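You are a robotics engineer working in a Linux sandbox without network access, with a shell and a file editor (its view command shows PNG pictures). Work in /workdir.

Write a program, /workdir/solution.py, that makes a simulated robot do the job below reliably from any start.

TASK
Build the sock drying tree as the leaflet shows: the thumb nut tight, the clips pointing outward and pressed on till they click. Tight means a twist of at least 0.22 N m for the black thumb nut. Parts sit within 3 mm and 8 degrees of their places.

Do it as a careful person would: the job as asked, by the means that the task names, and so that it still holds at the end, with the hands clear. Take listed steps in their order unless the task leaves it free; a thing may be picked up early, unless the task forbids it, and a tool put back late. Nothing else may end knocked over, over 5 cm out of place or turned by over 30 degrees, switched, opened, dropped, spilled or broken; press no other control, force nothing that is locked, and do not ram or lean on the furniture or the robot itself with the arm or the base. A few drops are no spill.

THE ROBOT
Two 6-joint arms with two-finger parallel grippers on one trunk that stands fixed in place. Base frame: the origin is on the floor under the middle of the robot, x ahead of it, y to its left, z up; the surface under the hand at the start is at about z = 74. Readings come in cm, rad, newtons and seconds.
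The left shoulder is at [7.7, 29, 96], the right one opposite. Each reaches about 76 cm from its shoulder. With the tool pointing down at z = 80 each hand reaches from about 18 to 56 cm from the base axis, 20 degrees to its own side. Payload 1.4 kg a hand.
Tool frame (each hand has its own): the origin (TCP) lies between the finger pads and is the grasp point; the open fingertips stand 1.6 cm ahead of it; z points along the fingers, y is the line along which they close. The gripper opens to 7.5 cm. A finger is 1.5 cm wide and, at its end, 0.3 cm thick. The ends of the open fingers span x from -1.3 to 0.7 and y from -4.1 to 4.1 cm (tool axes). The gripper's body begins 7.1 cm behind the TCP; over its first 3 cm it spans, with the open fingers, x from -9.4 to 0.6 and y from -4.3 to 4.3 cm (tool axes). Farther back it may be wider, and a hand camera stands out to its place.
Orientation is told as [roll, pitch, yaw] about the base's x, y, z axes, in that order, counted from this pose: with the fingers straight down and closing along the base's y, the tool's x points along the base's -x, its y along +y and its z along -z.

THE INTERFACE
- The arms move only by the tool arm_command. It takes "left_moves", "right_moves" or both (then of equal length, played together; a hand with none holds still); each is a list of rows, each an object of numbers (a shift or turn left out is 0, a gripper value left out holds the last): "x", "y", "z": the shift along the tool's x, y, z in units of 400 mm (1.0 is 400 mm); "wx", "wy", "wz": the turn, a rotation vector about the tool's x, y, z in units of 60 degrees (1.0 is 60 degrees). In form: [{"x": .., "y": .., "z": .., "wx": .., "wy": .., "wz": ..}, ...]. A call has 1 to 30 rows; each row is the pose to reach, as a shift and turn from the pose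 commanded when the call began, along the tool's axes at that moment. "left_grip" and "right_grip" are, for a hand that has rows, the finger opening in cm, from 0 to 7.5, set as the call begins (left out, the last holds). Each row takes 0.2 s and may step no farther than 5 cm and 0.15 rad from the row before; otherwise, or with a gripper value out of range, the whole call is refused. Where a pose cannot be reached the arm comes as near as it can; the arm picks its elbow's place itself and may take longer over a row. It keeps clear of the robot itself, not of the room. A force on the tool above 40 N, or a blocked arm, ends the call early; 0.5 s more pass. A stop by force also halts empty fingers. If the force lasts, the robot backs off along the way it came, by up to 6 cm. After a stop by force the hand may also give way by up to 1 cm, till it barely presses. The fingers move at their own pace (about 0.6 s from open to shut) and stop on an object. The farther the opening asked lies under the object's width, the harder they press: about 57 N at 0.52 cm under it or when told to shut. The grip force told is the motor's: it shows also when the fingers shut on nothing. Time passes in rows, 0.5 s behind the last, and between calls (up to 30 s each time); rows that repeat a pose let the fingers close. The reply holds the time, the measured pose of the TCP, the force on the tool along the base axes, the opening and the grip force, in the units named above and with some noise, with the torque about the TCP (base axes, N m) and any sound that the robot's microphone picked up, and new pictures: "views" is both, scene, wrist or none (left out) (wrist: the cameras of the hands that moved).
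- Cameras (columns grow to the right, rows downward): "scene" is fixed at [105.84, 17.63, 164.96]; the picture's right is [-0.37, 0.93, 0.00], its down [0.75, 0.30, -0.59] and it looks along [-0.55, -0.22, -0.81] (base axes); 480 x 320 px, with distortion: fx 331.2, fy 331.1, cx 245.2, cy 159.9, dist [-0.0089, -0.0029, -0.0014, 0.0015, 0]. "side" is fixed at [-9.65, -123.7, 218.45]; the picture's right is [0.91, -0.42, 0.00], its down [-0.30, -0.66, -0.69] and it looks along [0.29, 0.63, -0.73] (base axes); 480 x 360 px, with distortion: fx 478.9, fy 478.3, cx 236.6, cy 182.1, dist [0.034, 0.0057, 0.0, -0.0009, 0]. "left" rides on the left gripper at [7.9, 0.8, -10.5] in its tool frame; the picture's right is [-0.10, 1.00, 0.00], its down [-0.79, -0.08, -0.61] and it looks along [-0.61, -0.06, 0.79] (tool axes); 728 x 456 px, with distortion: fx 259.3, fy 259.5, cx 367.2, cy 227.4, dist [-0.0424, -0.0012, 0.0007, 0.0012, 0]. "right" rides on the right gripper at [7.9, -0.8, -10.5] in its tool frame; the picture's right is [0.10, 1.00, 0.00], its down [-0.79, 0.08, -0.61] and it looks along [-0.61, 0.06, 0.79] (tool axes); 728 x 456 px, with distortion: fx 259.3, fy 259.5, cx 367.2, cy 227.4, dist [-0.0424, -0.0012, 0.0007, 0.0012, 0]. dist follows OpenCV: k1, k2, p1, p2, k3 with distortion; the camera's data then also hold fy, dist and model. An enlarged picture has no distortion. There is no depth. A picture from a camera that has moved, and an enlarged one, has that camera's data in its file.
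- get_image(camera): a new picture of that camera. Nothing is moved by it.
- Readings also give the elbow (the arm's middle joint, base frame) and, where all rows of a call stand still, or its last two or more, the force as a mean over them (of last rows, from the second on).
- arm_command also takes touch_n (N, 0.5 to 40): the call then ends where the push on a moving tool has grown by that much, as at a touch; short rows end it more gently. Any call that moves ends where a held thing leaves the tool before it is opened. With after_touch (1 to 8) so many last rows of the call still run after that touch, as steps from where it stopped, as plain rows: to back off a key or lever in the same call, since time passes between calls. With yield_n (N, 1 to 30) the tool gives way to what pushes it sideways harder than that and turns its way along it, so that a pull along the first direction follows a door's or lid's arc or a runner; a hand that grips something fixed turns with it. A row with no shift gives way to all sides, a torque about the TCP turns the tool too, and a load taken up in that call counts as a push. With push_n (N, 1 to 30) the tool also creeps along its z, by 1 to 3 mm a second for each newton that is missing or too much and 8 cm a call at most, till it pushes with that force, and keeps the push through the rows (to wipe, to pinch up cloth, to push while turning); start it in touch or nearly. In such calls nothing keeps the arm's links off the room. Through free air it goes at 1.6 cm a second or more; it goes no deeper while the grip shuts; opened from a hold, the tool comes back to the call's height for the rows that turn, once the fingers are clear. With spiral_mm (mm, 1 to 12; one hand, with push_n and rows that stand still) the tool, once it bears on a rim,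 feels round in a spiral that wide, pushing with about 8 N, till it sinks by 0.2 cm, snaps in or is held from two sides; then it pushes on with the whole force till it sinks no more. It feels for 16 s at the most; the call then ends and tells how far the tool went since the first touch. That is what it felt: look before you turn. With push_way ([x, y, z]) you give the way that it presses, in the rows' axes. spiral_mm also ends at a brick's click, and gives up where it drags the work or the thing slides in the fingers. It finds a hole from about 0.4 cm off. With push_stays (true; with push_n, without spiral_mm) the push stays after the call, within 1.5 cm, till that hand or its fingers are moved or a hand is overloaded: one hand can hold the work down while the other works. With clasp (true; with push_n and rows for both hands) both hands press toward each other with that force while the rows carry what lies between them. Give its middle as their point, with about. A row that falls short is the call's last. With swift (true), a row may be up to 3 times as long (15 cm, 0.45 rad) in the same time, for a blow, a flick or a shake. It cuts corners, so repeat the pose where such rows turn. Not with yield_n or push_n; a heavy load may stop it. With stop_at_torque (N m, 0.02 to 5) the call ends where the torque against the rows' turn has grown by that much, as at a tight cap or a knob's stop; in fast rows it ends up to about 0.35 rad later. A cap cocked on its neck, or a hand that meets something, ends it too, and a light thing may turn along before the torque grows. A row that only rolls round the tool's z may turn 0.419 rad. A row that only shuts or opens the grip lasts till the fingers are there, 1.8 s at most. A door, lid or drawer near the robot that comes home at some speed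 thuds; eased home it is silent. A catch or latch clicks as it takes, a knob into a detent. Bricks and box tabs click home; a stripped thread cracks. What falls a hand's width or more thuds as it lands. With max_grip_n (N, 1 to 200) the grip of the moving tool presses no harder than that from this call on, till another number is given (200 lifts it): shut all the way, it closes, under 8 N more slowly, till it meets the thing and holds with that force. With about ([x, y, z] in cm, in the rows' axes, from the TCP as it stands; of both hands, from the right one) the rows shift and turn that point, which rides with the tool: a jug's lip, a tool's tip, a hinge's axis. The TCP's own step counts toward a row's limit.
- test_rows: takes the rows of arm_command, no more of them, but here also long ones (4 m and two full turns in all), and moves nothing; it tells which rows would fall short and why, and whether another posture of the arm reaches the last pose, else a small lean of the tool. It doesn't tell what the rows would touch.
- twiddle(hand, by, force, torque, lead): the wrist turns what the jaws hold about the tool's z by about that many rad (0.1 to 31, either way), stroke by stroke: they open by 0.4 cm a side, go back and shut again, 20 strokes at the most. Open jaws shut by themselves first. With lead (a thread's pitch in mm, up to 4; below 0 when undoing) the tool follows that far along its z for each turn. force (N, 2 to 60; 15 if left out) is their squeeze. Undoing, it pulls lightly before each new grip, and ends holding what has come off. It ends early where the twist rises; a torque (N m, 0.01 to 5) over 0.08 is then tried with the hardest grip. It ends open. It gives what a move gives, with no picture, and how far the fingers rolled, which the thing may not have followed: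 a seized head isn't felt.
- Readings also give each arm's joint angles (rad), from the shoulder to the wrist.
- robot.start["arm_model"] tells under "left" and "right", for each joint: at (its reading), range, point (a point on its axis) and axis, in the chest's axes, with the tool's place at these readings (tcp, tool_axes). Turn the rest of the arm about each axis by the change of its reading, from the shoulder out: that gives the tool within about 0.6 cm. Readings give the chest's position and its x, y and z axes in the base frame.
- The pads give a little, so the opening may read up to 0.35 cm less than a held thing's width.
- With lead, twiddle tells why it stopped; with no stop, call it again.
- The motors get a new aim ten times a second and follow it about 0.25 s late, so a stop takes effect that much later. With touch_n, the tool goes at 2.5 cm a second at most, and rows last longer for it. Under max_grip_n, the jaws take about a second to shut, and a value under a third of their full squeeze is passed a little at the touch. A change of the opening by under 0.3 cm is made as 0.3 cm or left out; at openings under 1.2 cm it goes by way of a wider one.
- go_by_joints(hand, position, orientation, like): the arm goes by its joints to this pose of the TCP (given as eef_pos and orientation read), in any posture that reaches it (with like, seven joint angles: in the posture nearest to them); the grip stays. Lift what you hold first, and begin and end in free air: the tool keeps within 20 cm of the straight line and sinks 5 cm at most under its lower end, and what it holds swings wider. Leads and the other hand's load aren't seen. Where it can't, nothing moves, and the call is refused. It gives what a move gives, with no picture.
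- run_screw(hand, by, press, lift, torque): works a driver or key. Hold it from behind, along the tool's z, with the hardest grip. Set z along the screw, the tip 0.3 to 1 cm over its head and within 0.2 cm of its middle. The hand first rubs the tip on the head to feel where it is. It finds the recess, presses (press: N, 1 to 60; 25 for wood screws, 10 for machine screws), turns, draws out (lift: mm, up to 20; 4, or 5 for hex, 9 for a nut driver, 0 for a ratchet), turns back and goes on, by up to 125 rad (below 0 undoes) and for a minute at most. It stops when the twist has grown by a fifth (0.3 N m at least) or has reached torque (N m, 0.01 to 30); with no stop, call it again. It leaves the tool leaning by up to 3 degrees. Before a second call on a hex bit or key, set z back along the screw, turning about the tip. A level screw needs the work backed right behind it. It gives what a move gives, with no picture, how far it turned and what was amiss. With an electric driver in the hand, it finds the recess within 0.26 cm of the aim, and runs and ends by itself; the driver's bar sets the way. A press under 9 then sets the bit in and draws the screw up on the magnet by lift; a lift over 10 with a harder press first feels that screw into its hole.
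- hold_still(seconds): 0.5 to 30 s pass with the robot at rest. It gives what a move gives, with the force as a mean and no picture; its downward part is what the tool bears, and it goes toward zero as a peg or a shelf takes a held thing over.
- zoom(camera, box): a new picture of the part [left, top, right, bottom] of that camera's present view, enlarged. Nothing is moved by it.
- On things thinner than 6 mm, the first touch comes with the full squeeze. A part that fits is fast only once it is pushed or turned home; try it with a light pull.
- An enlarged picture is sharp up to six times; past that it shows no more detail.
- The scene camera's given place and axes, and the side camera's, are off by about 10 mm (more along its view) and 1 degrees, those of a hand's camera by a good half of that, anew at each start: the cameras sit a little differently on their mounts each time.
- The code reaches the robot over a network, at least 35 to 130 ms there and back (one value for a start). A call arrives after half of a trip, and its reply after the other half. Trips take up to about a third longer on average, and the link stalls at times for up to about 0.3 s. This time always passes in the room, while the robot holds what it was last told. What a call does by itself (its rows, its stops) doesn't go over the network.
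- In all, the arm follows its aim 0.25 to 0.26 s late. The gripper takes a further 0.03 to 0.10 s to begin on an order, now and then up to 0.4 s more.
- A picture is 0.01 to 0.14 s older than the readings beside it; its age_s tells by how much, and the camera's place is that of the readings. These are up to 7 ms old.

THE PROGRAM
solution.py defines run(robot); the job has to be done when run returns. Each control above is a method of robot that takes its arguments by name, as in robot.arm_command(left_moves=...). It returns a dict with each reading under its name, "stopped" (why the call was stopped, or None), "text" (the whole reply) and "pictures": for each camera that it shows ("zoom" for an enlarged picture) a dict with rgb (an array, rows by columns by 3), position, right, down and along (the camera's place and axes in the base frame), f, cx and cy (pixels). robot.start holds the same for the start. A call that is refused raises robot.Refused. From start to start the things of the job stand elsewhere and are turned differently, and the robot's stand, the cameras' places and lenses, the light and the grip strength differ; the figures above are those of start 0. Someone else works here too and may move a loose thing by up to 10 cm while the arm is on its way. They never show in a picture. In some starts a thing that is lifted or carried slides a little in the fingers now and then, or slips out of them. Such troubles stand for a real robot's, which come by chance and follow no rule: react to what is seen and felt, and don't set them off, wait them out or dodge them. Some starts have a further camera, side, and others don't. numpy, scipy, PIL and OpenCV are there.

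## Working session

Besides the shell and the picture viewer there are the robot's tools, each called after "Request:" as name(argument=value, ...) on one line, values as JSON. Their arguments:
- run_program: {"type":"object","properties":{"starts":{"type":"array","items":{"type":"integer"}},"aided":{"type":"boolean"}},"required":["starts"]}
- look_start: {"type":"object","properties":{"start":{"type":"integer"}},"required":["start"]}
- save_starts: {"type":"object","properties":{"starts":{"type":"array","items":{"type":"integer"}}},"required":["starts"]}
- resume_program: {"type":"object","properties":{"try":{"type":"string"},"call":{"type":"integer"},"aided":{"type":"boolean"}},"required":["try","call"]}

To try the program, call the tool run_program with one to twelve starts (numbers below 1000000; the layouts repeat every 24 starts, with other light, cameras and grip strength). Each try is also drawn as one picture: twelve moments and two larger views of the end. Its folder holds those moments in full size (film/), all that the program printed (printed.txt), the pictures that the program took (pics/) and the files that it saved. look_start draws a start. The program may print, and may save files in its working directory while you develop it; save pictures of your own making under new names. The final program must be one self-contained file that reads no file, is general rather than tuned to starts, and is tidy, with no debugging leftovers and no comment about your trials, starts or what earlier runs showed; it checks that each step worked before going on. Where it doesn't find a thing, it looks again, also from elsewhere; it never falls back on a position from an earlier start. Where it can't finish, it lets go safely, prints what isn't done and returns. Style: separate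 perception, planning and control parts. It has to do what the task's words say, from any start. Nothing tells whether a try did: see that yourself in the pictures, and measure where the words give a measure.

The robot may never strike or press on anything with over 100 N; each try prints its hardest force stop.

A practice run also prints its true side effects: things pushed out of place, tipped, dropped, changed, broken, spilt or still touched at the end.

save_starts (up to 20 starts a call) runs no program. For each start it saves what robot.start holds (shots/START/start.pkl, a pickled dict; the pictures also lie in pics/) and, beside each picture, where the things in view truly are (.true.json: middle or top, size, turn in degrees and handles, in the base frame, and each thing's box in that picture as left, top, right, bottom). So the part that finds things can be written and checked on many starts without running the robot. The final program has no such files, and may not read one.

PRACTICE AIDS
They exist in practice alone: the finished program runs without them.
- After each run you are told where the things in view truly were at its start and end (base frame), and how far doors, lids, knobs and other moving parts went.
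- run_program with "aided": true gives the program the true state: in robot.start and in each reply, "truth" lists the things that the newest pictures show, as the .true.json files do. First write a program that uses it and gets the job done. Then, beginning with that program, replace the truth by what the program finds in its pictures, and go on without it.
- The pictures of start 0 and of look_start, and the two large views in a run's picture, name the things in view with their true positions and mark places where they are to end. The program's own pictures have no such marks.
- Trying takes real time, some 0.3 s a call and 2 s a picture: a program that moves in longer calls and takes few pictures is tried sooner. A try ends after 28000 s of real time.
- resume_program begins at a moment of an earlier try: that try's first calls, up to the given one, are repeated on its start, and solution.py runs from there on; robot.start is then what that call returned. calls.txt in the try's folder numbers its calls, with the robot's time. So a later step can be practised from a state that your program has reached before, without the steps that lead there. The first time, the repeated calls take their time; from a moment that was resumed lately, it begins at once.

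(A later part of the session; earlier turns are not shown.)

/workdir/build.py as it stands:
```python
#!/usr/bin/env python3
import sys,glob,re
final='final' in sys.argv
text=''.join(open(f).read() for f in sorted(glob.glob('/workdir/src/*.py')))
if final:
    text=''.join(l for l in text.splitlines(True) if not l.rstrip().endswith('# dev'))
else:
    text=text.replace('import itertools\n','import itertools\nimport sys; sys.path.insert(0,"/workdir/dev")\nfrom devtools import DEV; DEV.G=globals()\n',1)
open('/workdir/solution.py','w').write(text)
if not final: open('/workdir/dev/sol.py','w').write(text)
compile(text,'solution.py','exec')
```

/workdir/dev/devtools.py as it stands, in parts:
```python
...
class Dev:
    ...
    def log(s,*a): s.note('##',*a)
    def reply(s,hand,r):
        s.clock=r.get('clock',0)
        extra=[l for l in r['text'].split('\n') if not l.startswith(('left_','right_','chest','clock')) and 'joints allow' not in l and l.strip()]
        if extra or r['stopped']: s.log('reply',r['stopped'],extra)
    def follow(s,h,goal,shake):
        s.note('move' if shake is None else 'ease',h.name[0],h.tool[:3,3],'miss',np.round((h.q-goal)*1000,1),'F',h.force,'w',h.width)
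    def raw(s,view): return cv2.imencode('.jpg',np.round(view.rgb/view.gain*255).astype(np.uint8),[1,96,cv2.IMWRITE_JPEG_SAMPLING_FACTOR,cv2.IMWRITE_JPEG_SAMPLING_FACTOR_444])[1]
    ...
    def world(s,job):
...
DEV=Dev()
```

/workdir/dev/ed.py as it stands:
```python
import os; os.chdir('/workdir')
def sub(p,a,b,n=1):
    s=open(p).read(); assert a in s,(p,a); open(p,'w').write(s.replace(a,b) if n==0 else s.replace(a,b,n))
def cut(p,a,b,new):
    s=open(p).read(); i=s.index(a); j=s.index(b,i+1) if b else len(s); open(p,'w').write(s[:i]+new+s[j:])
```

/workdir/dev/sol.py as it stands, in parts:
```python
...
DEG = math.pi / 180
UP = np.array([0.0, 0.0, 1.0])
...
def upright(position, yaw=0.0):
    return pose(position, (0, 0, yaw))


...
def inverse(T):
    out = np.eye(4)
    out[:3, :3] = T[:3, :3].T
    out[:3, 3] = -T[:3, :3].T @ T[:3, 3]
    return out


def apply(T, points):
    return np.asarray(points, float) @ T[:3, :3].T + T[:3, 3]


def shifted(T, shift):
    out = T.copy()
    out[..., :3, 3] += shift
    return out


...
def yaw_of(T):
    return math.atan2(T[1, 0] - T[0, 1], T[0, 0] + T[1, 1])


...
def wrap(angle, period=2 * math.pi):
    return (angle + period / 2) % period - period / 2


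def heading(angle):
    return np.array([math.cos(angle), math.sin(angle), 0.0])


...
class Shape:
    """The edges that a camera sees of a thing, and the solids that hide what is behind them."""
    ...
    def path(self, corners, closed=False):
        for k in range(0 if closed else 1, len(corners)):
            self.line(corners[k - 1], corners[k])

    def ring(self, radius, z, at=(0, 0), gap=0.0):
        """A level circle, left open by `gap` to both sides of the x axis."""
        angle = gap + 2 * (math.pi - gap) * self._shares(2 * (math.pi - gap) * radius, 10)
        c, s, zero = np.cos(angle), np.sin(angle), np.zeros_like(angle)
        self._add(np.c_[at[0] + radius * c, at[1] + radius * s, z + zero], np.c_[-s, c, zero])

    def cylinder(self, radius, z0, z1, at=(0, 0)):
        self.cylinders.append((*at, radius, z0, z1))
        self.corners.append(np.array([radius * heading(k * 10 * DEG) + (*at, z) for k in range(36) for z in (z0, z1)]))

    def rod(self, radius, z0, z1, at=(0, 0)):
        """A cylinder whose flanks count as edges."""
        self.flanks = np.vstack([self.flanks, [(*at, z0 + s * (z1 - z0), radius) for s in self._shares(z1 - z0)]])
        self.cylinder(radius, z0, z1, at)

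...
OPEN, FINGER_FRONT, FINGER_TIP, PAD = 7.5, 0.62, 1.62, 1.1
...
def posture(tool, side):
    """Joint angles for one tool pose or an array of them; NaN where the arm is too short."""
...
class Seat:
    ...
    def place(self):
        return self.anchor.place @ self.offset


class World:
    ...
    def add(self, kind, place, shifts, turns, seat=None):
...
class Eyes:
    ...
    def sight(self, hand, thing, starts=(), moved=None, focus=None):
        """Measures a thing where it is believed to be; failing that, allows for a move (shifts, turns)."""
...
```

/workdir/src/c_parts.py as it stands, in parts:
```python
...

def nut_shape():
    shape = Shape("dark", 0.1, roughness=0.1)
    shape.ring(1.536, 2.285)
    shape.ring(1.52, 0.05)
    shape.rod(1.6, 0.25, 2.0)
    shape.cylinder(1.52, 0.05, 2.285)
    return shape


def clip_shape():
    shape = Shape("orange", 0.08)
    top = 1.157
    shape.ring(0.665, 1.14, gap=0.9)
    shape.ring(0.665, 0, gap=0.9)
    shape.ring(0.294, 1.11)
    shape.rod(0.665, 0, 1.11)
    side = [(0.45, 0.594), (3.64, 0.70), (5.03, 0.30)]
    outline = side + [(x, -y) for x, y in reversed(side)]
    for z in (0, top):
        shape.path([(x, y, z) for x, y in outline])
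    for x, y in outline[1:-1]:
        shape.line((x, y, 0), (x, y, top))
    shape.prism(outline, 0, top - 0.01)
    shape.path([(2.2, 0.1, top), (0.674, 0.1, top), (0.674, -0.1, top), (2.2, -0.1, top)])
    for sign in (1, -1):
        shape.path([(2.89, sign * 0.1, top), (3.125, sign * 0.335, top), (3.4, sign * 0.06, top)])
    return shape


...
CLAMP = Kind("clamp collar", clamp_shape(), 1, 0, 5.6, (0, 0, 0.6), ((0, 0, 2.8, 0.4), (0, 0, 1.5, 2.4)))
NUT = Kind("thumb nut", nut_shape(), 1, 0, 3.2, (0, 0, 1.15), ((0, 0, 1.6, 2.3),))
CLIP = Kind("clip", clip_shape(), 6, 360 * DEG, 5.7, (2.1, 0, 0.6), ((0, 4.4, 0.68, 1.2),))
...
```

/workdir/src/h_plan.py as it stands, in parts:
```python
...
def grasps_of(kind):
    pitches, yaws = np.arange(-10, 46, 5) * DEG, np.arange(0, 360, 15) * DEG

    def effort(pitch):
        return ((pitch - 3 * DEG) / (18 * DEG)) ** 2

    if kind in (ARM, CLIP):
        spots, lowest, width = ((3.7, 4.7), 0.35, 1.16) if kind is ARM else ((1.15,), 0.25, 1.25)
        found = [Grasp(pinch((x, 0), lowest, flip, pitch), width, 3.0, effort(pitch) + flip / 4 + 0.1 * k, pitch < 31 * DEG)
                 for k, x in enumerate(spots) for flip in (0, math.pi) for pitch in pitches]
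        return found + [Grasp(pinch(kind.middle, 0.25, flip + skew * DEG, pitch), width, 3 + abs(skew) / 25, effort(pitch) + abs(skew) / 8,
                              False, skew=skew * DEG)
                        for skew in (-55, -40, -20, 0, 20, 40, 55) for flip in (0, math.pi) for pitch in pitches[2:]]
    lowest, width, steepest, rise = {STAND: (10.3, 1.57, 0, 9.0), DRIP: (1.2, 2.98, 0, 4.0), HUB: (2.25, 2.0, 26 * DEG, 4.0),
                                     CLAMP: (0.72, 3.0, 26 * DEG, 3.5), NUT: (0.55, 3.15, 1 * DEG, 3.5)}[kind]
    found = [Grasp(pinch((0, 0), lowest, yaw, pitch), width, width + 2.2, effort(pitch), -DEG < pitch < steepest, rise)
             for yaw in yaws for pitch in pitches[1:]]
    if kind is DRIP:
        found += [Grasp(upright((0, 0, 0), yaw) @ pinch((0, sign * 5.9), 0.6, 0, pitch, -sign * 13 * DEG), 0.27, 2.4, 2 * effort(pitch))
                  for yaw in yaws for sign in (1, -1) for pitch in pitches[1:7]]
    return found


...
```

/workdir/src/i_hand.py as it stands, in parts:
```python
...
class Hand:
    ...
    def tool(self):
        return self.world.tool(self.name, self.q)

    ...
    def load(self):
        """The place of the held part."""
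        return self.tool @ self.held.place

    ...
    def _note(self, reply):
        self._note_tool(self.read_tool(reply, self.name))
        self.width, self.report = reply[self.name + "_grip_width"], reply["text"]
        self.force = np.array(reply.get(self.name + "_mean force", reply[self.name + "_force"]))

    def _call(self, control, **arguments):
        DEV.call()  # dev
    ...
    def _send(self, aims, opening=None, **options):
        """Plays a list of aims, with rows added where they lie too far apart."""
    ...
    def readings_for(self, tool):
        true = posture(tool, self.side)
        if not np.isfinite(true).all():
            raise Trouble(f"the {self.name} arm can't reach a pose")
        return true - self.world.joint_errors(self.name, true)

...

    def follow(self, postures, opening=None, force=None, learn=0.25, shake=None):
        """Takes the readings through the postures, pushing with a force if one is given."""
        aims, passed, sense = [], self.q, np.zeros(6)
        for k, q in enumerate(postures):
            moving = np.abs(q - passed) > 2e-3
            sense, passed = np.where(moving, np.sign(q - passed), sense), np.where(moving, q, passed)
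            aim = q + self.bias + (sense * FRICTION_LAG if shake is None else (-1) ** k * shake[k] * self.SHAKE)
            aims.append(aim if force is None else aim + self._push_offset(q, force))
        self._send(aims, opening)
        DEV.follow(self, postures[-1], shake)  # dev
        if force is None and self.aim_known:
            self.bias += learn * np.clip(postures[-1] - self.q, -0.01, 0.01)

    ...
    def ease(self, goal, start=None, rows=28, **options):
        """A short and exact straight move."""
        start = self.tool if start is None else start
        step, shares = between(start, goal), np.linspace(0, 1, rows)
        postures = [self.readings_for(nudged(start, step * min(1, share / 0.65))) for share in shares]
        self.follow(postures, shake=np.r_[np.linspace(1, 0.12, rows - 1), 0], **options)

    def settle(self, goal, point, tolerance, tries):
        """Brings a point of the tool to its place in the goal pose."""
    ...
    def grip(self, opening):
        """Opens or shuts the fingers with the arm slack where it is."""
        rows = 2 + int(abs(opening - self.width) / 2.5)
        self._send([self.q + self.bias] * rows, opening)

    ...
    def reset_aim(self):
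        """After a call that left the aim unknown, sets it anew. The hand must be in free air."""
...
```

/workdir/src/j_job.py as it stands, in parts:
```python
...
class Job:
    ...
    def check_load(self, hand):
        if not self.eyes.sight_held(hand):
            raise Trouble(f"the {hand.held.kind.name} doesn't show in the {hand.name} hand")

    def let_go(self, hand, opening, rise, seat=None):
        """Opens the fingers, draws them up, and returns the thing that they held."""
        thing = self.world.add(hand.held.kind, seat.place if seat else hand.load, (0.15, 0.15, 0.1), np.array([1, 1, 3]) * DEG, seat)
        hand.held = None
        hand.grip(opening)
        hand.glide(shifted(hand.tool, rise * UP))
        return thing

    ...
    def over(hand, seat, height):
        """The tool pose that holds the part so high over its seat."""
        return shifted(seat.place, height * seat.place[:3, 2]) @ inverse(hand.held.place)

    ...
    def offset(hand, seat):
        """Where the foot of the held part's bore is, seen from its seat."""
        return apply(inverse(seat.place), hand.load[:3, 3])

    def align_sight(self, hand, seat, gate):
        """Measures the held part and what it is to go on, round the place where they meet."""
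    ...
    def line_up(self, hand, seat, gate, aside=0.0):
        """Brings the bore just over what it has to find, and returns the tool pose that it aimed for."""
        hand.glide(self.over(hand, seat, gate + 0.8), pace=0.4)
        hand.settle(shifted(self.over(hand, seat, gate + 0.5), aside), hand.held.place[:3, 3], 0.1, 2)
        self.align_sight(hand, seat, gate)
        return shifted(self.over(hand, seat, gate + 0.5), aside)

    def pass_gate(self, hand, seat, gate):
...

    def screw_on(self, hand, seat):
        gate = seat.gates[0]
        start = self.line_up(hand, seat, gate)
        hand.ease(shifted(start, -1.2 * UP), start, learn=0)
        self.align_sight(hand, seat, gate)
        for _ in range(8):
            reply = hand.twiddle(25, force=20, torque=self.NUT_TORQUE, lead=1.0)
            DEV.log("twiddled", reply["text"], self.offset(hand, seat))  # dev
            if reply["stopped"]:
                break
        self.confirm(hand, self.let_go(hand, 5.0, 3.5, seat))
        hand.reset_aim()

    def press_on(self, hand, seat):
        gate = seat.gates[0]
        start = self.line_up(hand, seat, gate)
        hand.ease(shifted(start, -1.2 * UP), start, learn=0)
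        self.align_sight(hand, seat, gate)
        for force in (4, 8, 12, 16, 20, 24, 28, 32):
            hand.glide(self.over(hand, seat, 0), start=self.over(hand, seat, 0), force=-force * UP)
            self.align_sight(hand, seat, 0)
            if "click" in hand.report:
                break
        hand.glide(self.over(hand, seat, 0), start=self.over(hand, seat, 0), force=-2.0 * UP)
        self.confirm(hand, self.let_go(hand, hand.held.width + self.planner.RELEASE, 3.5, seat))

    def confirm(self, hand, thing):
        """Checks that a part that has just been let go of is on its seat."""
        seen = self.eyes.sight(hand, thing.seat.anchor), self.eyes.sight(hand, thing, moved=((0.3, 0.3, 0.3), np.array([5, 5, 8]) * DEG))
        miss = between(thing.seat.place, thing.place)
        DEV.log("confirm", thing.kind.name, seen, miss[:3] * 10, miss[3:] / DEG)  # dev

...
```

```bash
cd /workdir && cp runs/019_start0/dbg/ck0587.pkl dev/resume.pkl && python3 - <<'E'
import sys; sys.path.insert(0,'dev')
from ed import *
cut('src/c_parts.py','def nut_shape','def clip_shape','''def nut_shape():
    shape = Shape("dark", 0.1, roughness=0.1)
    shape.ring(1.6, 2.38)
    shape.ring(1.58, 0.05)
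    shape.rod(1.665, 0.26, 2.08)
    shape.cylinder(1.58, 0.05, 2.38)
    return shape


''')
sub('src/c_parts.py','0, 3.2, (0, 0, 1.15), ((0, 0, 1.6, 2.3),))','0, 3.3, (0, 0, 1.2), ((0, 0, 1.7, 2.4),))')
sub('src/h_plan.py','NUT: (0.55, 3.15,','NUT: (0.55, 3.35,')
sub('src/i_hand.py','''reply[self.name + "_force"]))
''','''reply[self.name + "_force"]))
        self.torque = np.array(reply[self.name + "_torque"])
''')
sub('dev/devtools.py',"'F',h.force,","'F',h.force,'T',h.torque,")
cut('src/j_job.py','    def screw_on','    def press_on','''    def screw_on(self, hand, seat):
        exec(open("/workdir/dev/exp.py").read(), dict(globals(), self=self, hand=hand, seat=seat))

''')
E
cat > dev/exp.py <<'E'
gate=seat.gates[0]
aside=np.zeros(3)
for attempt in range(3):
    start=self.line_up(hand,seat,gate,aside)
    hand.ease(shifted(start,-1.2*UP),start,learn=0)
    self.align_sight(hand,seat,gate)
    if self.offset(hand,seat)[2]-gate<-0.3: break
    aside=0.1*heading(2.4*attempt)
for k in range(3):
    t=hand.tool; hand.ease(t,force=-3*UP); self.align_sight(hand,seat,gate)
def at(q6,z):
    # tool pose round the nut's axis with that roll reading
    best=None
    for yaw in np.arange(0,360,2)*DEG:
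        T=upright((*seat.place[:2,3],z),yaw)@hold
        q=posture(T,hand.side)
        if np.isfinite(q).all() and (best is None or abs(q[5]-q6)<best[0]): best=(abs(q[5]-q6),yaw)
    return best[1]
hold=inverse(hand.held.place)
def arc(y0,y1,z,pace=0.12):
    return [hand.readings_for(upright((*seat.place[:2,3],z),y)@hold) for y in np.linspace(y0,y1,2+int(abs(y1-y0)/pace))[1:]]
z=hand.load[2,3]
hi=at(1.7,z); lo=at(-1.7,z); lo=hi+(lo-hi)%(2*math.pi)
now=hi+wrap(yaw_of(hand.load)-hi-2)+2
DEV.log('range',lo,hi,now)
held=hand.held
# back under pressure, then forward
hand.follow(arc(now,lo,z),force=-2*UP); self.align_sight(hand,seat,gate)
done=False
for stroke in range(6):
    ys=np.linspace(lo,hi,12)
    for a,b in zip(ys,ys[1:]):
        hand.follow(arc(a,b,hand.load[2,3],0.08),force=-2*UP)
        DEV.log('turn',stroke,b,hand.torque,self.offset(hand,seat),hand.width)
        if abs(hand.torque[2])>0.25: done=True; break
    self.align_sight(hand,seat,0)
    if done: break
    z=hand.load[2,3]
    hand.follow([hand.q],learn=0)
    hand.held=None; hand.grip(6.0)
    hand.follow(arc(hi,lo,z))
    nut=self.world.add(NUT,upright((*seat.place[:2,3],z),lo),(0.1,0.1,0.2),np.array([1,1,1])*DEG)
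    self.eyes.sight(hand,nut); DEV.log('nut',apply(inverse(seat.place),nut.place[:3,3])); z=nut.place[2,3]; self.world.things.remove(nut)
    hand.settle(upright((*seat.place[:2,3],z),lo)@hold,(0,0,PAD),0.15,2)
    hand.grip(0); hand.held=held; self.check_load(hand)
raise DEV.Stop
E
./build.py
```

```text
(no output)
```

Request:
resume_program(try="019_start0", call=587)

```text
start 0: the program ran to its end; ended at 1282 s after 152 calls; force stops 0; side effects: tree knob is still touched; picture: runs/020_start0/film.png
truly, at the start (base frame, cm): drying tree stand middle [45.0, -7.0, 83.1], turned -90.0 degrees; drip collar middle [51.2, -53.8, 75.5], turned -176.0 degrees; yellow hub middle [39.9, 33.2, 76.1], turned -117.0 degrees; green arm middle [30.8, -4.1, 74.7], turned 66.0 degrees; green arm middle [41.1, 4.9, 74.7], turned 12.0 degrees; green arm middle [52.6, 18.7, 74.7], turned -106.0 degrees; green arm middle [67.5, 37.4, 74.7], turned -11.0 degrees; green arm middle [30.8, 13.9, 74.7], turned -54.0 degrees; green arm middle [63.2, 15.4, 74.7], turned 98.0 degrees; blue clamp collar middle [59.6, 29.8, 75.2], turned 164.0 degrees; orange sock clip middle [34.7, -23.9, 74.6], turned -8.0 degrees; orange sock clip middle [54.8, 8.5, 74.6], turned 67.0 degrees; orange sock clip middle [49.5, -24.5, 74.6], turned 10.0 degrees; orange sock clip middle [56.0, -18.6, 74.6], turned -17.0 degrees; orange sock clip middle [62.3, -43.8, 74.6], turned -9.0 degrees; orange sock clip middle [63.1, -15.4, 74.6], turned 75.0 degrees
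truly, at the end (base frame, cm): drying tree stand middle [35.9, -3.7, 83.1], turned -97.0 degrees; drip collar middle [35.9, -3.7, 77.3], turned -81.0 degrees; yellow hub middle [35.8, -3.6, 88.1], turned -158.0 degrees; green arm middle [41.5, -1.1, 87.3], turned 25.0 degrees; green arm middle [35.0, -9.7, 87.3], turned -97.0 degrees; green arm middle [30.2, -5.9, 87.3], turned -158.0 degrees; green arm middle [31.0, 0.2, 87.3], turned 142.0 degrees; green arm middle [40.7, -7.3, 87.3], turned -38.0 degrees; green arm middle [36.7, 2.5, 87.3], turned 82.0 degrees; blue clamp collar middle [35.8, -3.6, 89.2], turned 113.0 degrees; orange sock clip middle [35.3, -33.6, 74.6], turned -21.0 degrees; orange sock clip middle [54.6, 38.2, 74.6], turned 19.0 degrees; orange sock clip middle [49.5, -24.5, 74.6], turned 10.0 degrees; orange sock clip middle [50.2, -40.0, 74.6], turned -21.0 degrees; orange sock clip middle [62.3, -43.8, 74.6], turned -9.0 degrees; orange sock clip middle [59.6, -22.0, 74.6], turned -1.0 degrees
```

```bash
cd /workdir && grep -v '## thing' runs/020_start0/dbg/log.txt | grep -E '##|fit' | cut -c1-200
```

```text
 587 ## checkpoint 587 sim 0 real 422
 587 ## grasp thumb nut right [ 52.95 -30.47  75.21] cost 3.366 pitch 0.0 skew 0.0
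 591 fit 304 thumb nut OK seen 15.5 out 0.99 det 0.99 col 0.80 at [ 53.09 -30.38  73.96] yaw 0.4 tilt 0.2 d [ 1.36  0.94 -0.51] [ 0.05 -0.2   0.07]
 594 ## gripped 3.25 of 3.35
 596 fit 305 held thumb nut OK seen 13.5 out 1.00 det 0.97 col 0.86 at [ 52.92 -30.54  76.87] yaw 0.5 tilt 0.8 d [-0.17 -0.48 -1.95] [-0.43  0.33  0.02]
 596 ## mount thumb nut right [35.79 -3.06 90.49] 98.539 strain 1.699
 598 fit 306 clamp collar OK seen 41.2 out 0.96 det 0.95 col 1.00 at [35.82 -2.93 88.04] yaw -51.4 tilt 0.5 d [ 0.19  1.4  -0.42] [0.7  0.14 0.04]
 599 fit 307 held thumb nut OK seen 13.3 out 1.00 det 0.98 col 0.92 at [33.4  -1.12 94.82] yaw 98.4 tilt 0.7 d [ 0.58 -0.08 -1.9 ] [ 0.14 -0.58  0.01]
 603 fit 308 clamp collar OK seen 34.4 out 0.97 det 0.93 col 0.82 at [35.91 -3.09 88.04] yaw -51.5 tilt 0.5 d [ 1.11 -0.59 -0.26] [ 0.14 -0.01 -0.06]
 604 fit 309 held thumb nut OK seen 13.4 out 1.00 det 1.00 col 0.83 at [35.83 -2.94 92.81] yaw 98.9 tilt 0.3 d [ 0.62 -0.32 -1.72] [-0.39 -0.63  0.  ]
 604 ## offset [0.15 0.   2.35] gate 1.8 [-0.53 -0.46  0.33] True
 606 fit 310 clamp collar OK seen 28.3 out 1.00 det 0.96 col 0.80 at [35.81 -3.   88.05] yaw -51.4 tilt 0.6 d [-0.29  0.47 -0.06] [0.08 0.01 0.03]
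 607 fit 311 held thumb nut OK seen 13.3 out 1.00 det 1.00 col 0.81 at [36.02 -3.12 91.82] yaw 98.5 tilt 0.8 d [ 0.92 -0.53 -1.45] [-0.4  -0.77 -0.01]
 607 ## offset [-0.08 -0.17  1.36] gate 1.8 [ 0.05 -0.71 -0.08] True
 609 fit 312 clamp collar OK seen 22.3 out 1.00 det 0.95 col 0.78 at [35.77 -3.02 88.06] yaw -51.4 tilt 0.5 d [-0.62  0.06 -0.01] [-0.05 -0.02  0.02]
 610 fit 313 held thumb nut OK seen 13.3 out 1.00 det 0.99 col 0.84 at [35.94 -3.15 91.04] yaw 98.3 tilt 0.3 d [ 0.67 -0.33 -1.79] [-0.38 -0.77 -0.  ]
 610 ## offset [-0.12 -0.12  0.58] gate 1.8 [-0.29 -0.33 -0.24] True
 612 fit 314 clamp collar OK seen 21.9 out 1.00 det 0.93 col 0.80 at [35.82 -3.01 88.05] yaw -51.5 tilt 0.5 d [ 0.24  0.16 -0.1 ] [ 0.   -0.08  0.  ]
 613 fit 315 held thumb nut OK seen 13.4 out 1.00 det 1.00 col 0.84 at [35.95 -3.14 91.02] yaw 98.2 tilt 0.4 d [ 0.62 -0.24 -1.74] [-0.3  -0.65  0.  ]
 613 ## offset [-0.11 -0.12  0.56] gate 1.8 [-0.18 -0.24 -0.35] True
 615 fit 316 clamp collar OK seen 22.1 out 1.00 det 0.96 col 0.79 at [35.81 -3.01 88.05] yaw -51.5 tilt 0.5 d [-0.03  0.07 -0.09] [-0.02 -0.04  0.  ]
 616 fit 317 held thumb nut OK seen 13.4 out 1.00 det 1.00 col 0.89 at [35.95 -3.13 91.02] yaw 98.1 tilt 0.4 d [ 0.58 -0.23 -1.69] [-0.27 -0.53  0.  ]
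 616 ## offset [-0.11 -0.12  0.56] gate 1.8 [-0.15 -0.23 -0.5 ] True
 616 ## range 8.029 4.433 7.994
 618 fit 318 clamp collar OK seen 22.5 out 1.00 det 0.94 col 0.81 at [35.78 -2.95 88.06] yaw -51.4 tilt 0.5 d [-0.33  0.6   0.02] [ 0.   -0.03  0.03]
 619 fit 319 held thumb nut OK seen 13.4 out 1.00 det 1.00 col 0.88 at [35.94 -3.1  91.02] yaw 99.2 tilt 0.3 d [ 0.68 -0.26 -1.69] [-0.29 -0.62  0.  ]
 619 ## offset [-0.11 -0.13  0.56] gate 1.8 [-0.32 -0.21  0.6 ] True
 620 ## turn 0 7.702 [ 0.26 -0.16  0.04] [-0.18 -0.09  0.52] 3.25
 621 ## turn 0 7.375 [ 0.02  0.38 -0.01] [-0.22 -0.1   0.55] 3.25
 622 ## turn 0 7.048 [-0.12  0.49  0.03] [-0.13 -0.02  0.54] 3.25
 623 ## turn 0 6.721 [-0.05  0.48  0.07] [-0.11  0.02  0.53] 3.25
 624 ## turn 0 6.394 [0.34 0.12 0.11] [-0.16 -0.07  0.53] 3.25
 625 ## turn 0 6.067 [0.17 0.31 0.02] [-0.17 -0.03  0.52] 3.25
 626 ## turn 0 5.741 [0.03 0.26 0.09] [-0.12 -0.03  0.55] 3.22
 627 ## turn 0 5.414 [-0.04  0.21  0.05] [-0.12 -0.05  0.53] 3.25
 628 ## turn 0 5.087 [0.55 0.   0.03] [-0.1  -0.05  0.49] 3.25
 629 ## turn 0 4.76 [-0.01  0.1   0.06] [-0.09 -0.07  0.49] 3.22
 630 ## turn 0 4.433 [-0.38  0.6   0.08] [-0.04 -0.05  0.49] 3.25
 631 fit 320 clamp collar OK seen 25.8 out 0.97 det 0.94 col 0.84 at [35.8  -3.01 88.06] yaw -51.5 tilt 0.8 d [ 0.09 -0.19  0.1 ] [ 0.25  0.51 -0.02]
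 632 fit 321 held thumb nut OK seen 13.4 out 1.00 det 0.99 col 0.89 at [35.86 -3.03 90.96] yaw -106.2 tilt 0.6 d [-0.17  0.32 -1.47] [1.04 0.66 0.01]
 632 ## offset [-0.05 -0.06  0.5 ] gate 0 [  0.88  -1.68 155.25] True
 636 fit 322 thumb nut OK seen 16.2 out 0.99 det 0.98 col 0.73 at [35.9  -3.05 90.92] yaw 100.0 tilt 0.5 d [ 0.82 -0.21 -0.33] [ 0.49 -0.11 -0.02]
 636 ## nut [-0.02 -0.05  0.46]
 639 fit 323 held thumb nut OK seen 12.6 out 0.99 det 0.99 col 0.84 at [35.93 -3.14 90.96] yaw 99.9 tilt 0.2 d [ 2.21 -1.02 -1.75] [ 0.16 -0.47  0.03]
 640 ## turn 1 7.702 [-0.3   0.23  0.03] [-0.2  -0.13  0.48] 3.17
 641 ## turn 1 7.375 [-0.37  0.4   0.05] [-0.26 -0.15  0.51] 3.17
 642 ## turn 1 7.048 [-0.22  0.54  0.06] [-0.2  -0.09  0.49] 3.17
 643 ## turn 1 6.721 [0.16 0.04 0.  ] [-0.21 -0.05  0.51] 3.17
 644 ## turn 1 6.394 [ 0.14  0.12 -0.01] [-0.2  -0.07  0.48] 3.17
 645 ## turn 1 6.067 [0.04 0.18 0.05] [-0.2  -0.03  0.49] 3.17
 646 ## turn 1 5.741 [ 0.02 -0.02  0.04] [-0.15 -0.02  0.49] 3.17
 647 ## turn 1 5.414 [ 0.16 -0.03  0.03] [-0.13 -0.03  0.48] 3.17
 648 ## turn 1 5.087 [-0.25  0.23  0.05] [-0.09 -0.01  0.47] 3.17
 649 ## turn 1 4.76 [-0.18  0.23  0.06] [-0.06 -0.02  0.46] 3.17
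 650 ## turn 1 4.433 [-0.43  0.35 -0.01] [0.03 0.02 0.44] 3.17
 651 fit 324 clamp collar OK seen 24.1 out 0.97 det 0.94 col 0.86 at [35.77 -2.94 88.03] yaw -51.4 tilt 0.5 d [-0.25  0.56 -0.27] [-0.31 -0.06  0.03]
 652 fit 325 held thumb nut OK seen 12.6 out 0.99 det 0.99 col 0.92 at [35.82 -2.98 90.9 ] yaw -106.2 tilt 0.4 d [-1.39  2.01 -1.86] [0.42 0.9  0.01]
 652 ## offset [ 0.02 -0.    0.45] gate 0 [  0.81  -0.23 155.29] True
 656 fit 326 thumb nut OK seen 16.2 out 1.00 det 0.99 col 0.72 at [35.9  -3.07 90.88] yaw 100.0 tilt 0.2 d [ 0.99 -0.83 -0.27] [ 0.16 -0.18 -0.04]
 656 ## nut [-0.06 -0.06  0.42]
 659 fit 327 held thumb nut OK seen 12.8 out 1.00 det 1.00 col 0.80 at [35.99 -3.13 90.95] yaw 100.2 tilt 0.7 d [ 2.59 -1.11 -2.18] [ 0.13 -1.08  0.03]
 660 ## turn 2 7.702 [ 0.26 -0.21  0.07] [-0.26 -0.14  0.46] 3.17
 661 ## turn 2 7.375 [ 0.23 -0.17  0.05] [-0.28 -0.13  0.49] 3.17
 662 ## turn 2 7.048 [ 0.04 -0.08  0.04] [-0.27 -0.08  0.48] 3.17
 663 ## turn 2 6.721 [0.15 0.05 0.07] [-0.29 -0.05  0.48] 3.17
 664 ## turn 2 6.394 [0.21 0.   0.03] [-0.24 -0.    0.48] 3.17
 665 ## turn 2 6.067 [0.01 0.14 0.05] [-0.24 -0.02  0.51] 3.17
 666 ## turn 2 5.741 [0.24 0.13 0.05] [-0.21  0.01  0.48] 3.17
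 667 ## turn 2 5.414 [0.02 0.06 0.01] [-0.09  0.07  0.47] 3.17
 668 ## turn 2 5.087 [ 0.16 -0.13  0.08] [-0.09  0.07  0.45] 3.17
 669 ## turn 2 4.76 [-0.23  0.35  0.05] [-0.04  0.01  0.44] 3.17
 670 ## turn 2 4.433 [-0.37  0.37  0.05] [0.08 0.07 0.43] 3.17
 671 fit 328 clamp collar OK seen 23.1 out 0.97 det 0.94 col 0.89 at [35.78 -2.93 88.03] yaw -51.5 tilt 0.4 d [-0.09  0.32 -0.21] [-0.1  -0.01  0.02]
 672 fit 329 held thumb nut OK seen 12.7 out 1.00 det 0.90 col 0.85 at [35.8  -2.96 90.9 ] yaw -106.3 tilt 1.4 d [-1.42  2.17 -2.18] [-0.39 -0.18  0.01]
 672 ## offset [0.01 0.   0.45] gate 0 [ -0.9    1.1  155.11] True
 676 fit 330 thumb nut OK seen 16.2 out 1.00 det 0.98 col 0.73 at [35.91 -3.08 90.85] yaw 99.9 tilt 0.3 d [ 1.17 -1.16 -0.41] [ 0.12 -0.26 -0.06]
 676 ## nut [-0.09 -0.07  0.41]
 679 fit 331 held thumb nut OK seen 13.4 out 1.00 det 0.99 col 0.76 at [35.98 -3.14 90.84] yaw 100.1 tilt 0.3 d [ 3.73 -1.92 -2.39] [ 0.05 -0.71  0.04]
 680 ## turn 3 7.702 [-0.09  0.29  0.07] [-0.3  -0.16  0.38] 3.22
 681 ## turn 3 7.375 [-0.22  0.61  0.07] [-0.33 -0.14  0.39] 3.22
 682 ## turn 3 7.048 [0.01 0.1  0.08] [-0.29 -0.08  0.36] 3.22
 683 ## turn 3 6.721 [0.08 0.32 0.06] [-0.3  -0.06  0.37] 3.22
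 684 ## turn 3 6.394 [0.1  0.05 0.04] [-0.29 -0.08  0.38] 3.22
 685 ## turn 3 6.067 [-0.17  0.22  0.07] [-0.27 -0.02  0.4 ] 3.22
 686 ## turn 3 5.741 [-0.19  0.14  0.07] [-0.2  -0.    0.38] 3.22
 687 ## turn 3 5.414 [-0.1   0.27  0.04] [-0.15  0.02  0.37] 3.22
 688 ## turn 3 5.087 [-0.15  0.1   0.06] [-0.12  0.05  0.35] 3.22
 689 ## turn 3 4.76 [-0.12  0.02  0.07] [-0.11  0.    0.33] 3.22
 690 ## turn 3 4.433 [-0.05 -0.03  0.08] [0.04 0.08 0.29] 3.22
 691 fit 332 clamp collar OK seen 21.9 out 0.97 det 0.95 col 0.88 at [35.71 -2.9  88.02] yaw -51.4 tilt 0.5 d [-0.7   0.42 -0.29] [-0.02  0.12  0.05]
 692 fit 333 held thumb nut OK seen 13.4 out 0.98 det 0.99 col 0.82 at [35.8  -2.94 90.8 ] yaw -106.0 tilt 1.0 d [-1.98  3.33 -2.09] [-0.01  0.16  0.01]
 692 ## offset [-0.01 -0.02  0.36] gate 0 [ -0.45   0.72 155.48] True
 696 fit 334 thumb nut OK seen 16.2 out 1.00 det 0.97 col 0.74 at [35.89 -3.04 90.78] yaw 100.0 tilt 0.4 d [ 1.11 -1.07 -0.21] [ 0.39 -0.12 -0.05]
 696 ## nut [-0.08 -0.06  0.33]
 699 fit 335 held thumb nut OK seen 13.0 out 1.00 det 1.00 col 0.79 at [35.95 -3.11 90.8 ] yaw 100.0 tilt 0.5 d [ 2.61 -1.21 -2.48] [ 0.22 -0.6   0.05]
 700 ## turn 4 7.702 [-0.06  0.03  0.05] [-0.26 -0.13  0.32] 3.22
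 701 ## turn 4 7.375 [-0.14  0.26  0.09] [-0.26 -0.14  0.31] 3.22
 702 ## turn 4 7.048 [-0.15  0.02  0.07] [-0.26 -0.11  0.33] 3.22
 703 ## turn 4 6.721 [0.06 0.19 0.06] [-0.23 -0.09  0.35] 3.22
 704 ## turn 4 6.394 [-0.07  0.24  0.  ] [-0.24 -0.1   0.32] 3.22
 705 ## turn 4 6.067 [0.06 0.09 0.02] [-0.23 -0.1   0.31] 3.22
 706 ## turn 4 5.741 [-0.08  0.05  0.04] [-0.26 -0.1   0.31] 3.22
 707 ## turn 4 5.414 [-0.26  0.21  0.06] [-0.2  -0.06  0.33] 3.22
 708 ## turn 4 5.087 [-0.06  0.02  0.07] [-0.12 -0.03  0.29] 3.22
 709 ## turn 4 4.76 [-0.17  0.2   0.01] [-0.1 -0.   0.3] 3.22
 710 ## turn 4 4.433 [-0.4   0.33  0.06] [-0.06  0.03  0.27] 3.22
 711 fit 336 clamp collar OK seen 24.0 out 0.97 det 0.94 col 0.88 at [35.73 -2.91 88.03] yaw -51.5 tilt 0.4 d [-0.22  0.08 -0.13] [-0.03  0.    0.01]
 712 fit 337 held thumb nut OK seen 13.2 out 1.00 det 0.97 col 0.88 at [35.77 -2.92 90.77] yaw -106.3 tilt 1.2 d [-1.76  2.92 -2.01] [-0.12 -0.1   0.03]
 712 ## offset [ 0.01 -0.01  0.33] gate 0 [ -0.93   0.69 155.18] True
 716 fit 338 thumb nut OK seen 16.2 out 1.00 det 0.98 col 0.72 at [35.85 -3.01 90.72] yaw 100.0 tilt 0.3 d [ 0.92 -0.85 -0.51] [ 0.31 -0.14 -0.04]
 716 ## nut [-0.06 -0.05  0.28]
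 719 fit 339 held thumb nut OK seen 12.7 out 1.00 det 0.98 col 0.79 at [35.95 -3.11 90.71] yaw 99.4 tilt 0.2 d [ 2.61 -1.33 -0.78] [-0.16 -0.44  0.03]
 720 ## turn 5 7.702 [0.   0.15 0.05] [-0.21 -0.09  0.24] 3.15
 721 ## turn 5 7.375 [-0.1   0.4   0.07] [-0.26 -0.12  0.24] 3.15
 722 ## turn 5 7.048 [-0.07  0.46  0.04] [-0.31 -0.07  0.24] 3.15
 723 ## turn 5 6.721 [-0.08  0.32 -0.04] [-0.3  -0.11  0.25] 3.17
 724 ## turn 5 6.394 [0.01 0.35 0.07] [-0.24 -0.08  0.27] 3.15
 725 ## turn 5 6.067 [0.1  0.26 0.01] [-0.21 -0.03  0.27] 3.15
 726 ## turn 5 5.741 [0.2  0.14 0.06] [-0.15 -0.01  0.23] 3.15
 727 ## turn 5 5.414 [ 0.29 -0.03  0.07] [-0.15 -0.03  0.22] 3.15
 728 ## turn 5 5.087 [0.13 0.11 0.05] [-0.13 -0.02  0.23] 3.17
 729 ## turn 5 4.76 [ 0.21 -0.05  0.  ] [-0.11 -0.02  0.21] 3.15
 730 ## turn 5 4.433 [ 0.08  0.09 -0.01] [-0.03  0.03  0.18] 3.17
 731 fit 340 clamp collar OK seen 22.3 out 0.97 det 0.94 col 0.88 at [35.73 -2.88 88.03] yaw -51.5 tilt 0.4 d [-0.11  0.32 -0.13] [-0.05  0.01  0.02]
 732 fit 341 held thumb nut OK seen 12.8 out 1.00 det 0.98 col 0.81 at [35.79 -2.96 90.62] yaw -106.0 tilt 0.4 d [-1.37  2.48 -0.9 ] [1.11 0.48 0.  ]
 732 ## offset [-0.05 -0.02  0.19] gate 0 [  0.74  -0.72 155.48] True
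 736 fit 342 thumb nut OK seen 16.2 out 1.00 det 0.99 col 0.71 at [35.87 -3.03 90.66] yaw 99.9 tilt 0.4 d [ 1.15 -1.24  0.34] [ 0.38 -0.07 -0.06]
 736 ## nut [-0.09 -0.06  0.21]
 739 fit 343 held thumb nut OK seen 12.7 out 1.00 det 0.97 col 0.79 at [35.96 -3.13 90.72] yaw 99.7 tilt 0.8 d [ 2.2  -1.27 -2.66] [0.07 0.18 0.01]
```

```bash
cd /workdir && python3 - <<'E'
import sys; sys.path.insert(0,'dev')
from ed import *
sub('src/i_hand.py','learn=0.25, shake=None):','learn=0.25, shake=None, **options):')
sub('src/i_hand.py','self._send(aims, opening)\n        DEV','self._send(aims, opening, **options)\n        DEV')
E
cat > dev/exp.py <<'E'
gate=seat.gates[0]
self.pass_gate(hand,seat,gate)
hand.ease(self.over(hand,seat,0.55),force=-1.5*UP); self.align_sight(hand,seat,0)
def at(q6,z):
    best=None
    for yaw in np.arange(0,360,2)*DEG:
        T=upright((*seat.place[:2,3],z),yaw)@hold
        q=posture(T,hand.side)
        if np.isfinite(q).all() and (best is None or abs(q[5]-q6)<best[0]): best=(abs(q[5]-q6),yaw)
    return best[1]
hold=inverse(hand.held.place)
def arc(y0,y1,z,pace=0.12):
    return [hand.readings_for(upright((*seat.place[:2,3],z),y)@hold) for y in np.linspace(y0,y1,2+int(abs(y1-y0)/pace))[1:]]
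z=hand.load[2,3]
hi=at(1.7,z); lo=at(-1.7,z); lo=hi+(lo-hi)%(2*math.pi)
def now(): return hi+wrap(yaw_of(hand.tool@inverse(hold))-hi-2)+2
held=hand.held
for stroke in range(14):
    stopped=False
    try:
        hand.follow(arc(now(),hi,hand.load[2,3],0.125),force=-1.5*UP,stop_at_torque=0.15)
    except Trouble as e:
        DEV.log('stop',e,now(),hand.torque,hand.force,hand.q); stopped=True
    if stopped:
        for k in range(3):
            r=hand._call(hand.robot.hold_still,seconds=0.5); DEV.log('still',now(),hand.torque,hand.force)
        DEV.log(r['text'])
        hand.aim=hand.q+hand.bias
        hand.held=None; hand.grip(5.5); DEV.log('opened',now(),hand.torque,hand.force)
        hand.aim=hand.q+hand.bias
    else:
        hand.held=None; hand.grip(5.5)
    z=(hand.tool@held.place)[2,3]
    hand.follow(arc(now(),lo,z))
    nut=self.world.add(NUT,upright((*seat.place[:2,3],z),lo),(0.1,0.1,0.2),np.array([1,1,1])*DEG)
    self.eyes.sight(hand,nut); DEV.log('nut',apply(inverse(seat.place),nut.place[:3,3])); z=nut.place[2,3]; self.world.things.remove(nut)
    hand.settle(upright((*seat.place[:2,3],z),lo)@hold,(0,0,PAD),0.15,1)
    hand.grip(0); hand.held=held
    if stopped:
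        y=now()
        for k in range(30):
            y-=0.02
            hand.follow(arc(y,y,z)*3,learn=0); DEV.log('tight',y,now(),hand.torque,hand.force,hand.width)
            if abs(hand.torque[2])>0.48: break
        for k in range(3):
            r=hand._call(hand.robot.hold_still,seconds=0.5); DEV.log('still',now(),hand.torque,hand.force)
        hand.follow([hand.q]*3,learn=0); DEV.log('slack',now(),hand.torque,hand.force)
        break
self.confirm(hand,self.let_go(hand,5.5,3.5,seat))
hand.reset_aim()
E
./build.py
```

```text
(no output)
```

Request:
resume_program(try="019_start0", call=587)

```text
start 0: the program ran to its end; ended at 1354 s after 126 calls; force stops 0; side effects: none; picture: runs/021_start0/film.png
truly, at the start (base frame, cm): drying tree stand middle [45.0, -7.0, 83.1], turned -90.0 degrees; drip collar middle [51.2, -53.8, 75.5], turned -176.0 degrees; yellow hub middle [39.9, 33.2, 76.1], turned -117.0 degrees; green arm middle [30.8, -4.1, 74.7], turned 66.0 degrees; green arm middle [41.1, 4.9, 74.7], turned 12.0 degrees; green arm middle [52.6, 18.7, 74.7], turned -106.0 degrees; green arm middle [67.5, 37.4, 74.7], turned -11.0 degrees; green arm middle [30.8, 13.9, 74.7], turned -54.0 degrees; green arm middle [63.2, 15.4, 74.7], turned 98.0 degrees; blue clamp collar middle [59.6, 29.8, 75.2], turned 164.0 degrees; orange sock clip middle [34.7, -23.9, 74.6], turned -8.0 degrees; orange sock clip middle [54.8, 8.5, 74.6], turned 67.0 degrees; orange sock clip middle [49.5, -24.5, 74.6], turned 10.0 degrees; orange sock clip middle [56.0, -18.6, 74.6], turned -17.0 degrees; orange sock clip middle [62.3, -43.8, 74.6], turned -9.0 degrees; orange sock clip middle [63.1, -15.4, 74.6], turned 75.0 degrees
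truly, at the end (base frame, cm): drying tree stand middle [35.8, -3.5, 83.1], turned -98.0 degrees; drip collar middle [35.9, -3.5, 77.3], turned -83.0 degrees; yellow hub middle [35.8, -3.4, 88.1], turned -160.0 degrees; green arm middle [41.5, -1.2, 87.3], turned 22.0 degrees; green arm middle [34.7, -9.5, 87.3], turned -100.0 degrees; green arm middle [30.0, -5.5, 87.3], turned -160.0 degrees; green arm middle [31.2, 0.6, 87.3], turned 139.0 degrees; green arm middle [40.5, -7.4, 87.3], turned -40.0 degrees; green arm middle [36.9, 2.6, 87.3], turned 80.0 degrees; blue clamp collar middle [35.8, -3.4, 89.2], turned 110.0 degrees; orange sock clip middle [35.3, -33.6, 74.6], turned -21.0 degrees; orange sock clip middle [54.6, 38.2, 74.6], turned 19.0 degrees; orange sock clip middle [49.5, -24.5, 74.6], turned 10.0 degrees; orange sock clip middle [50.2, -40.0, 74.6], turned -21.0 degrees; orange sock clip middle [62.3, -43.8, 74.6], turned -9.0 degrees; orange sock clip middle [59.6, -22.0, 74.6], turned -1.0 degrees
```

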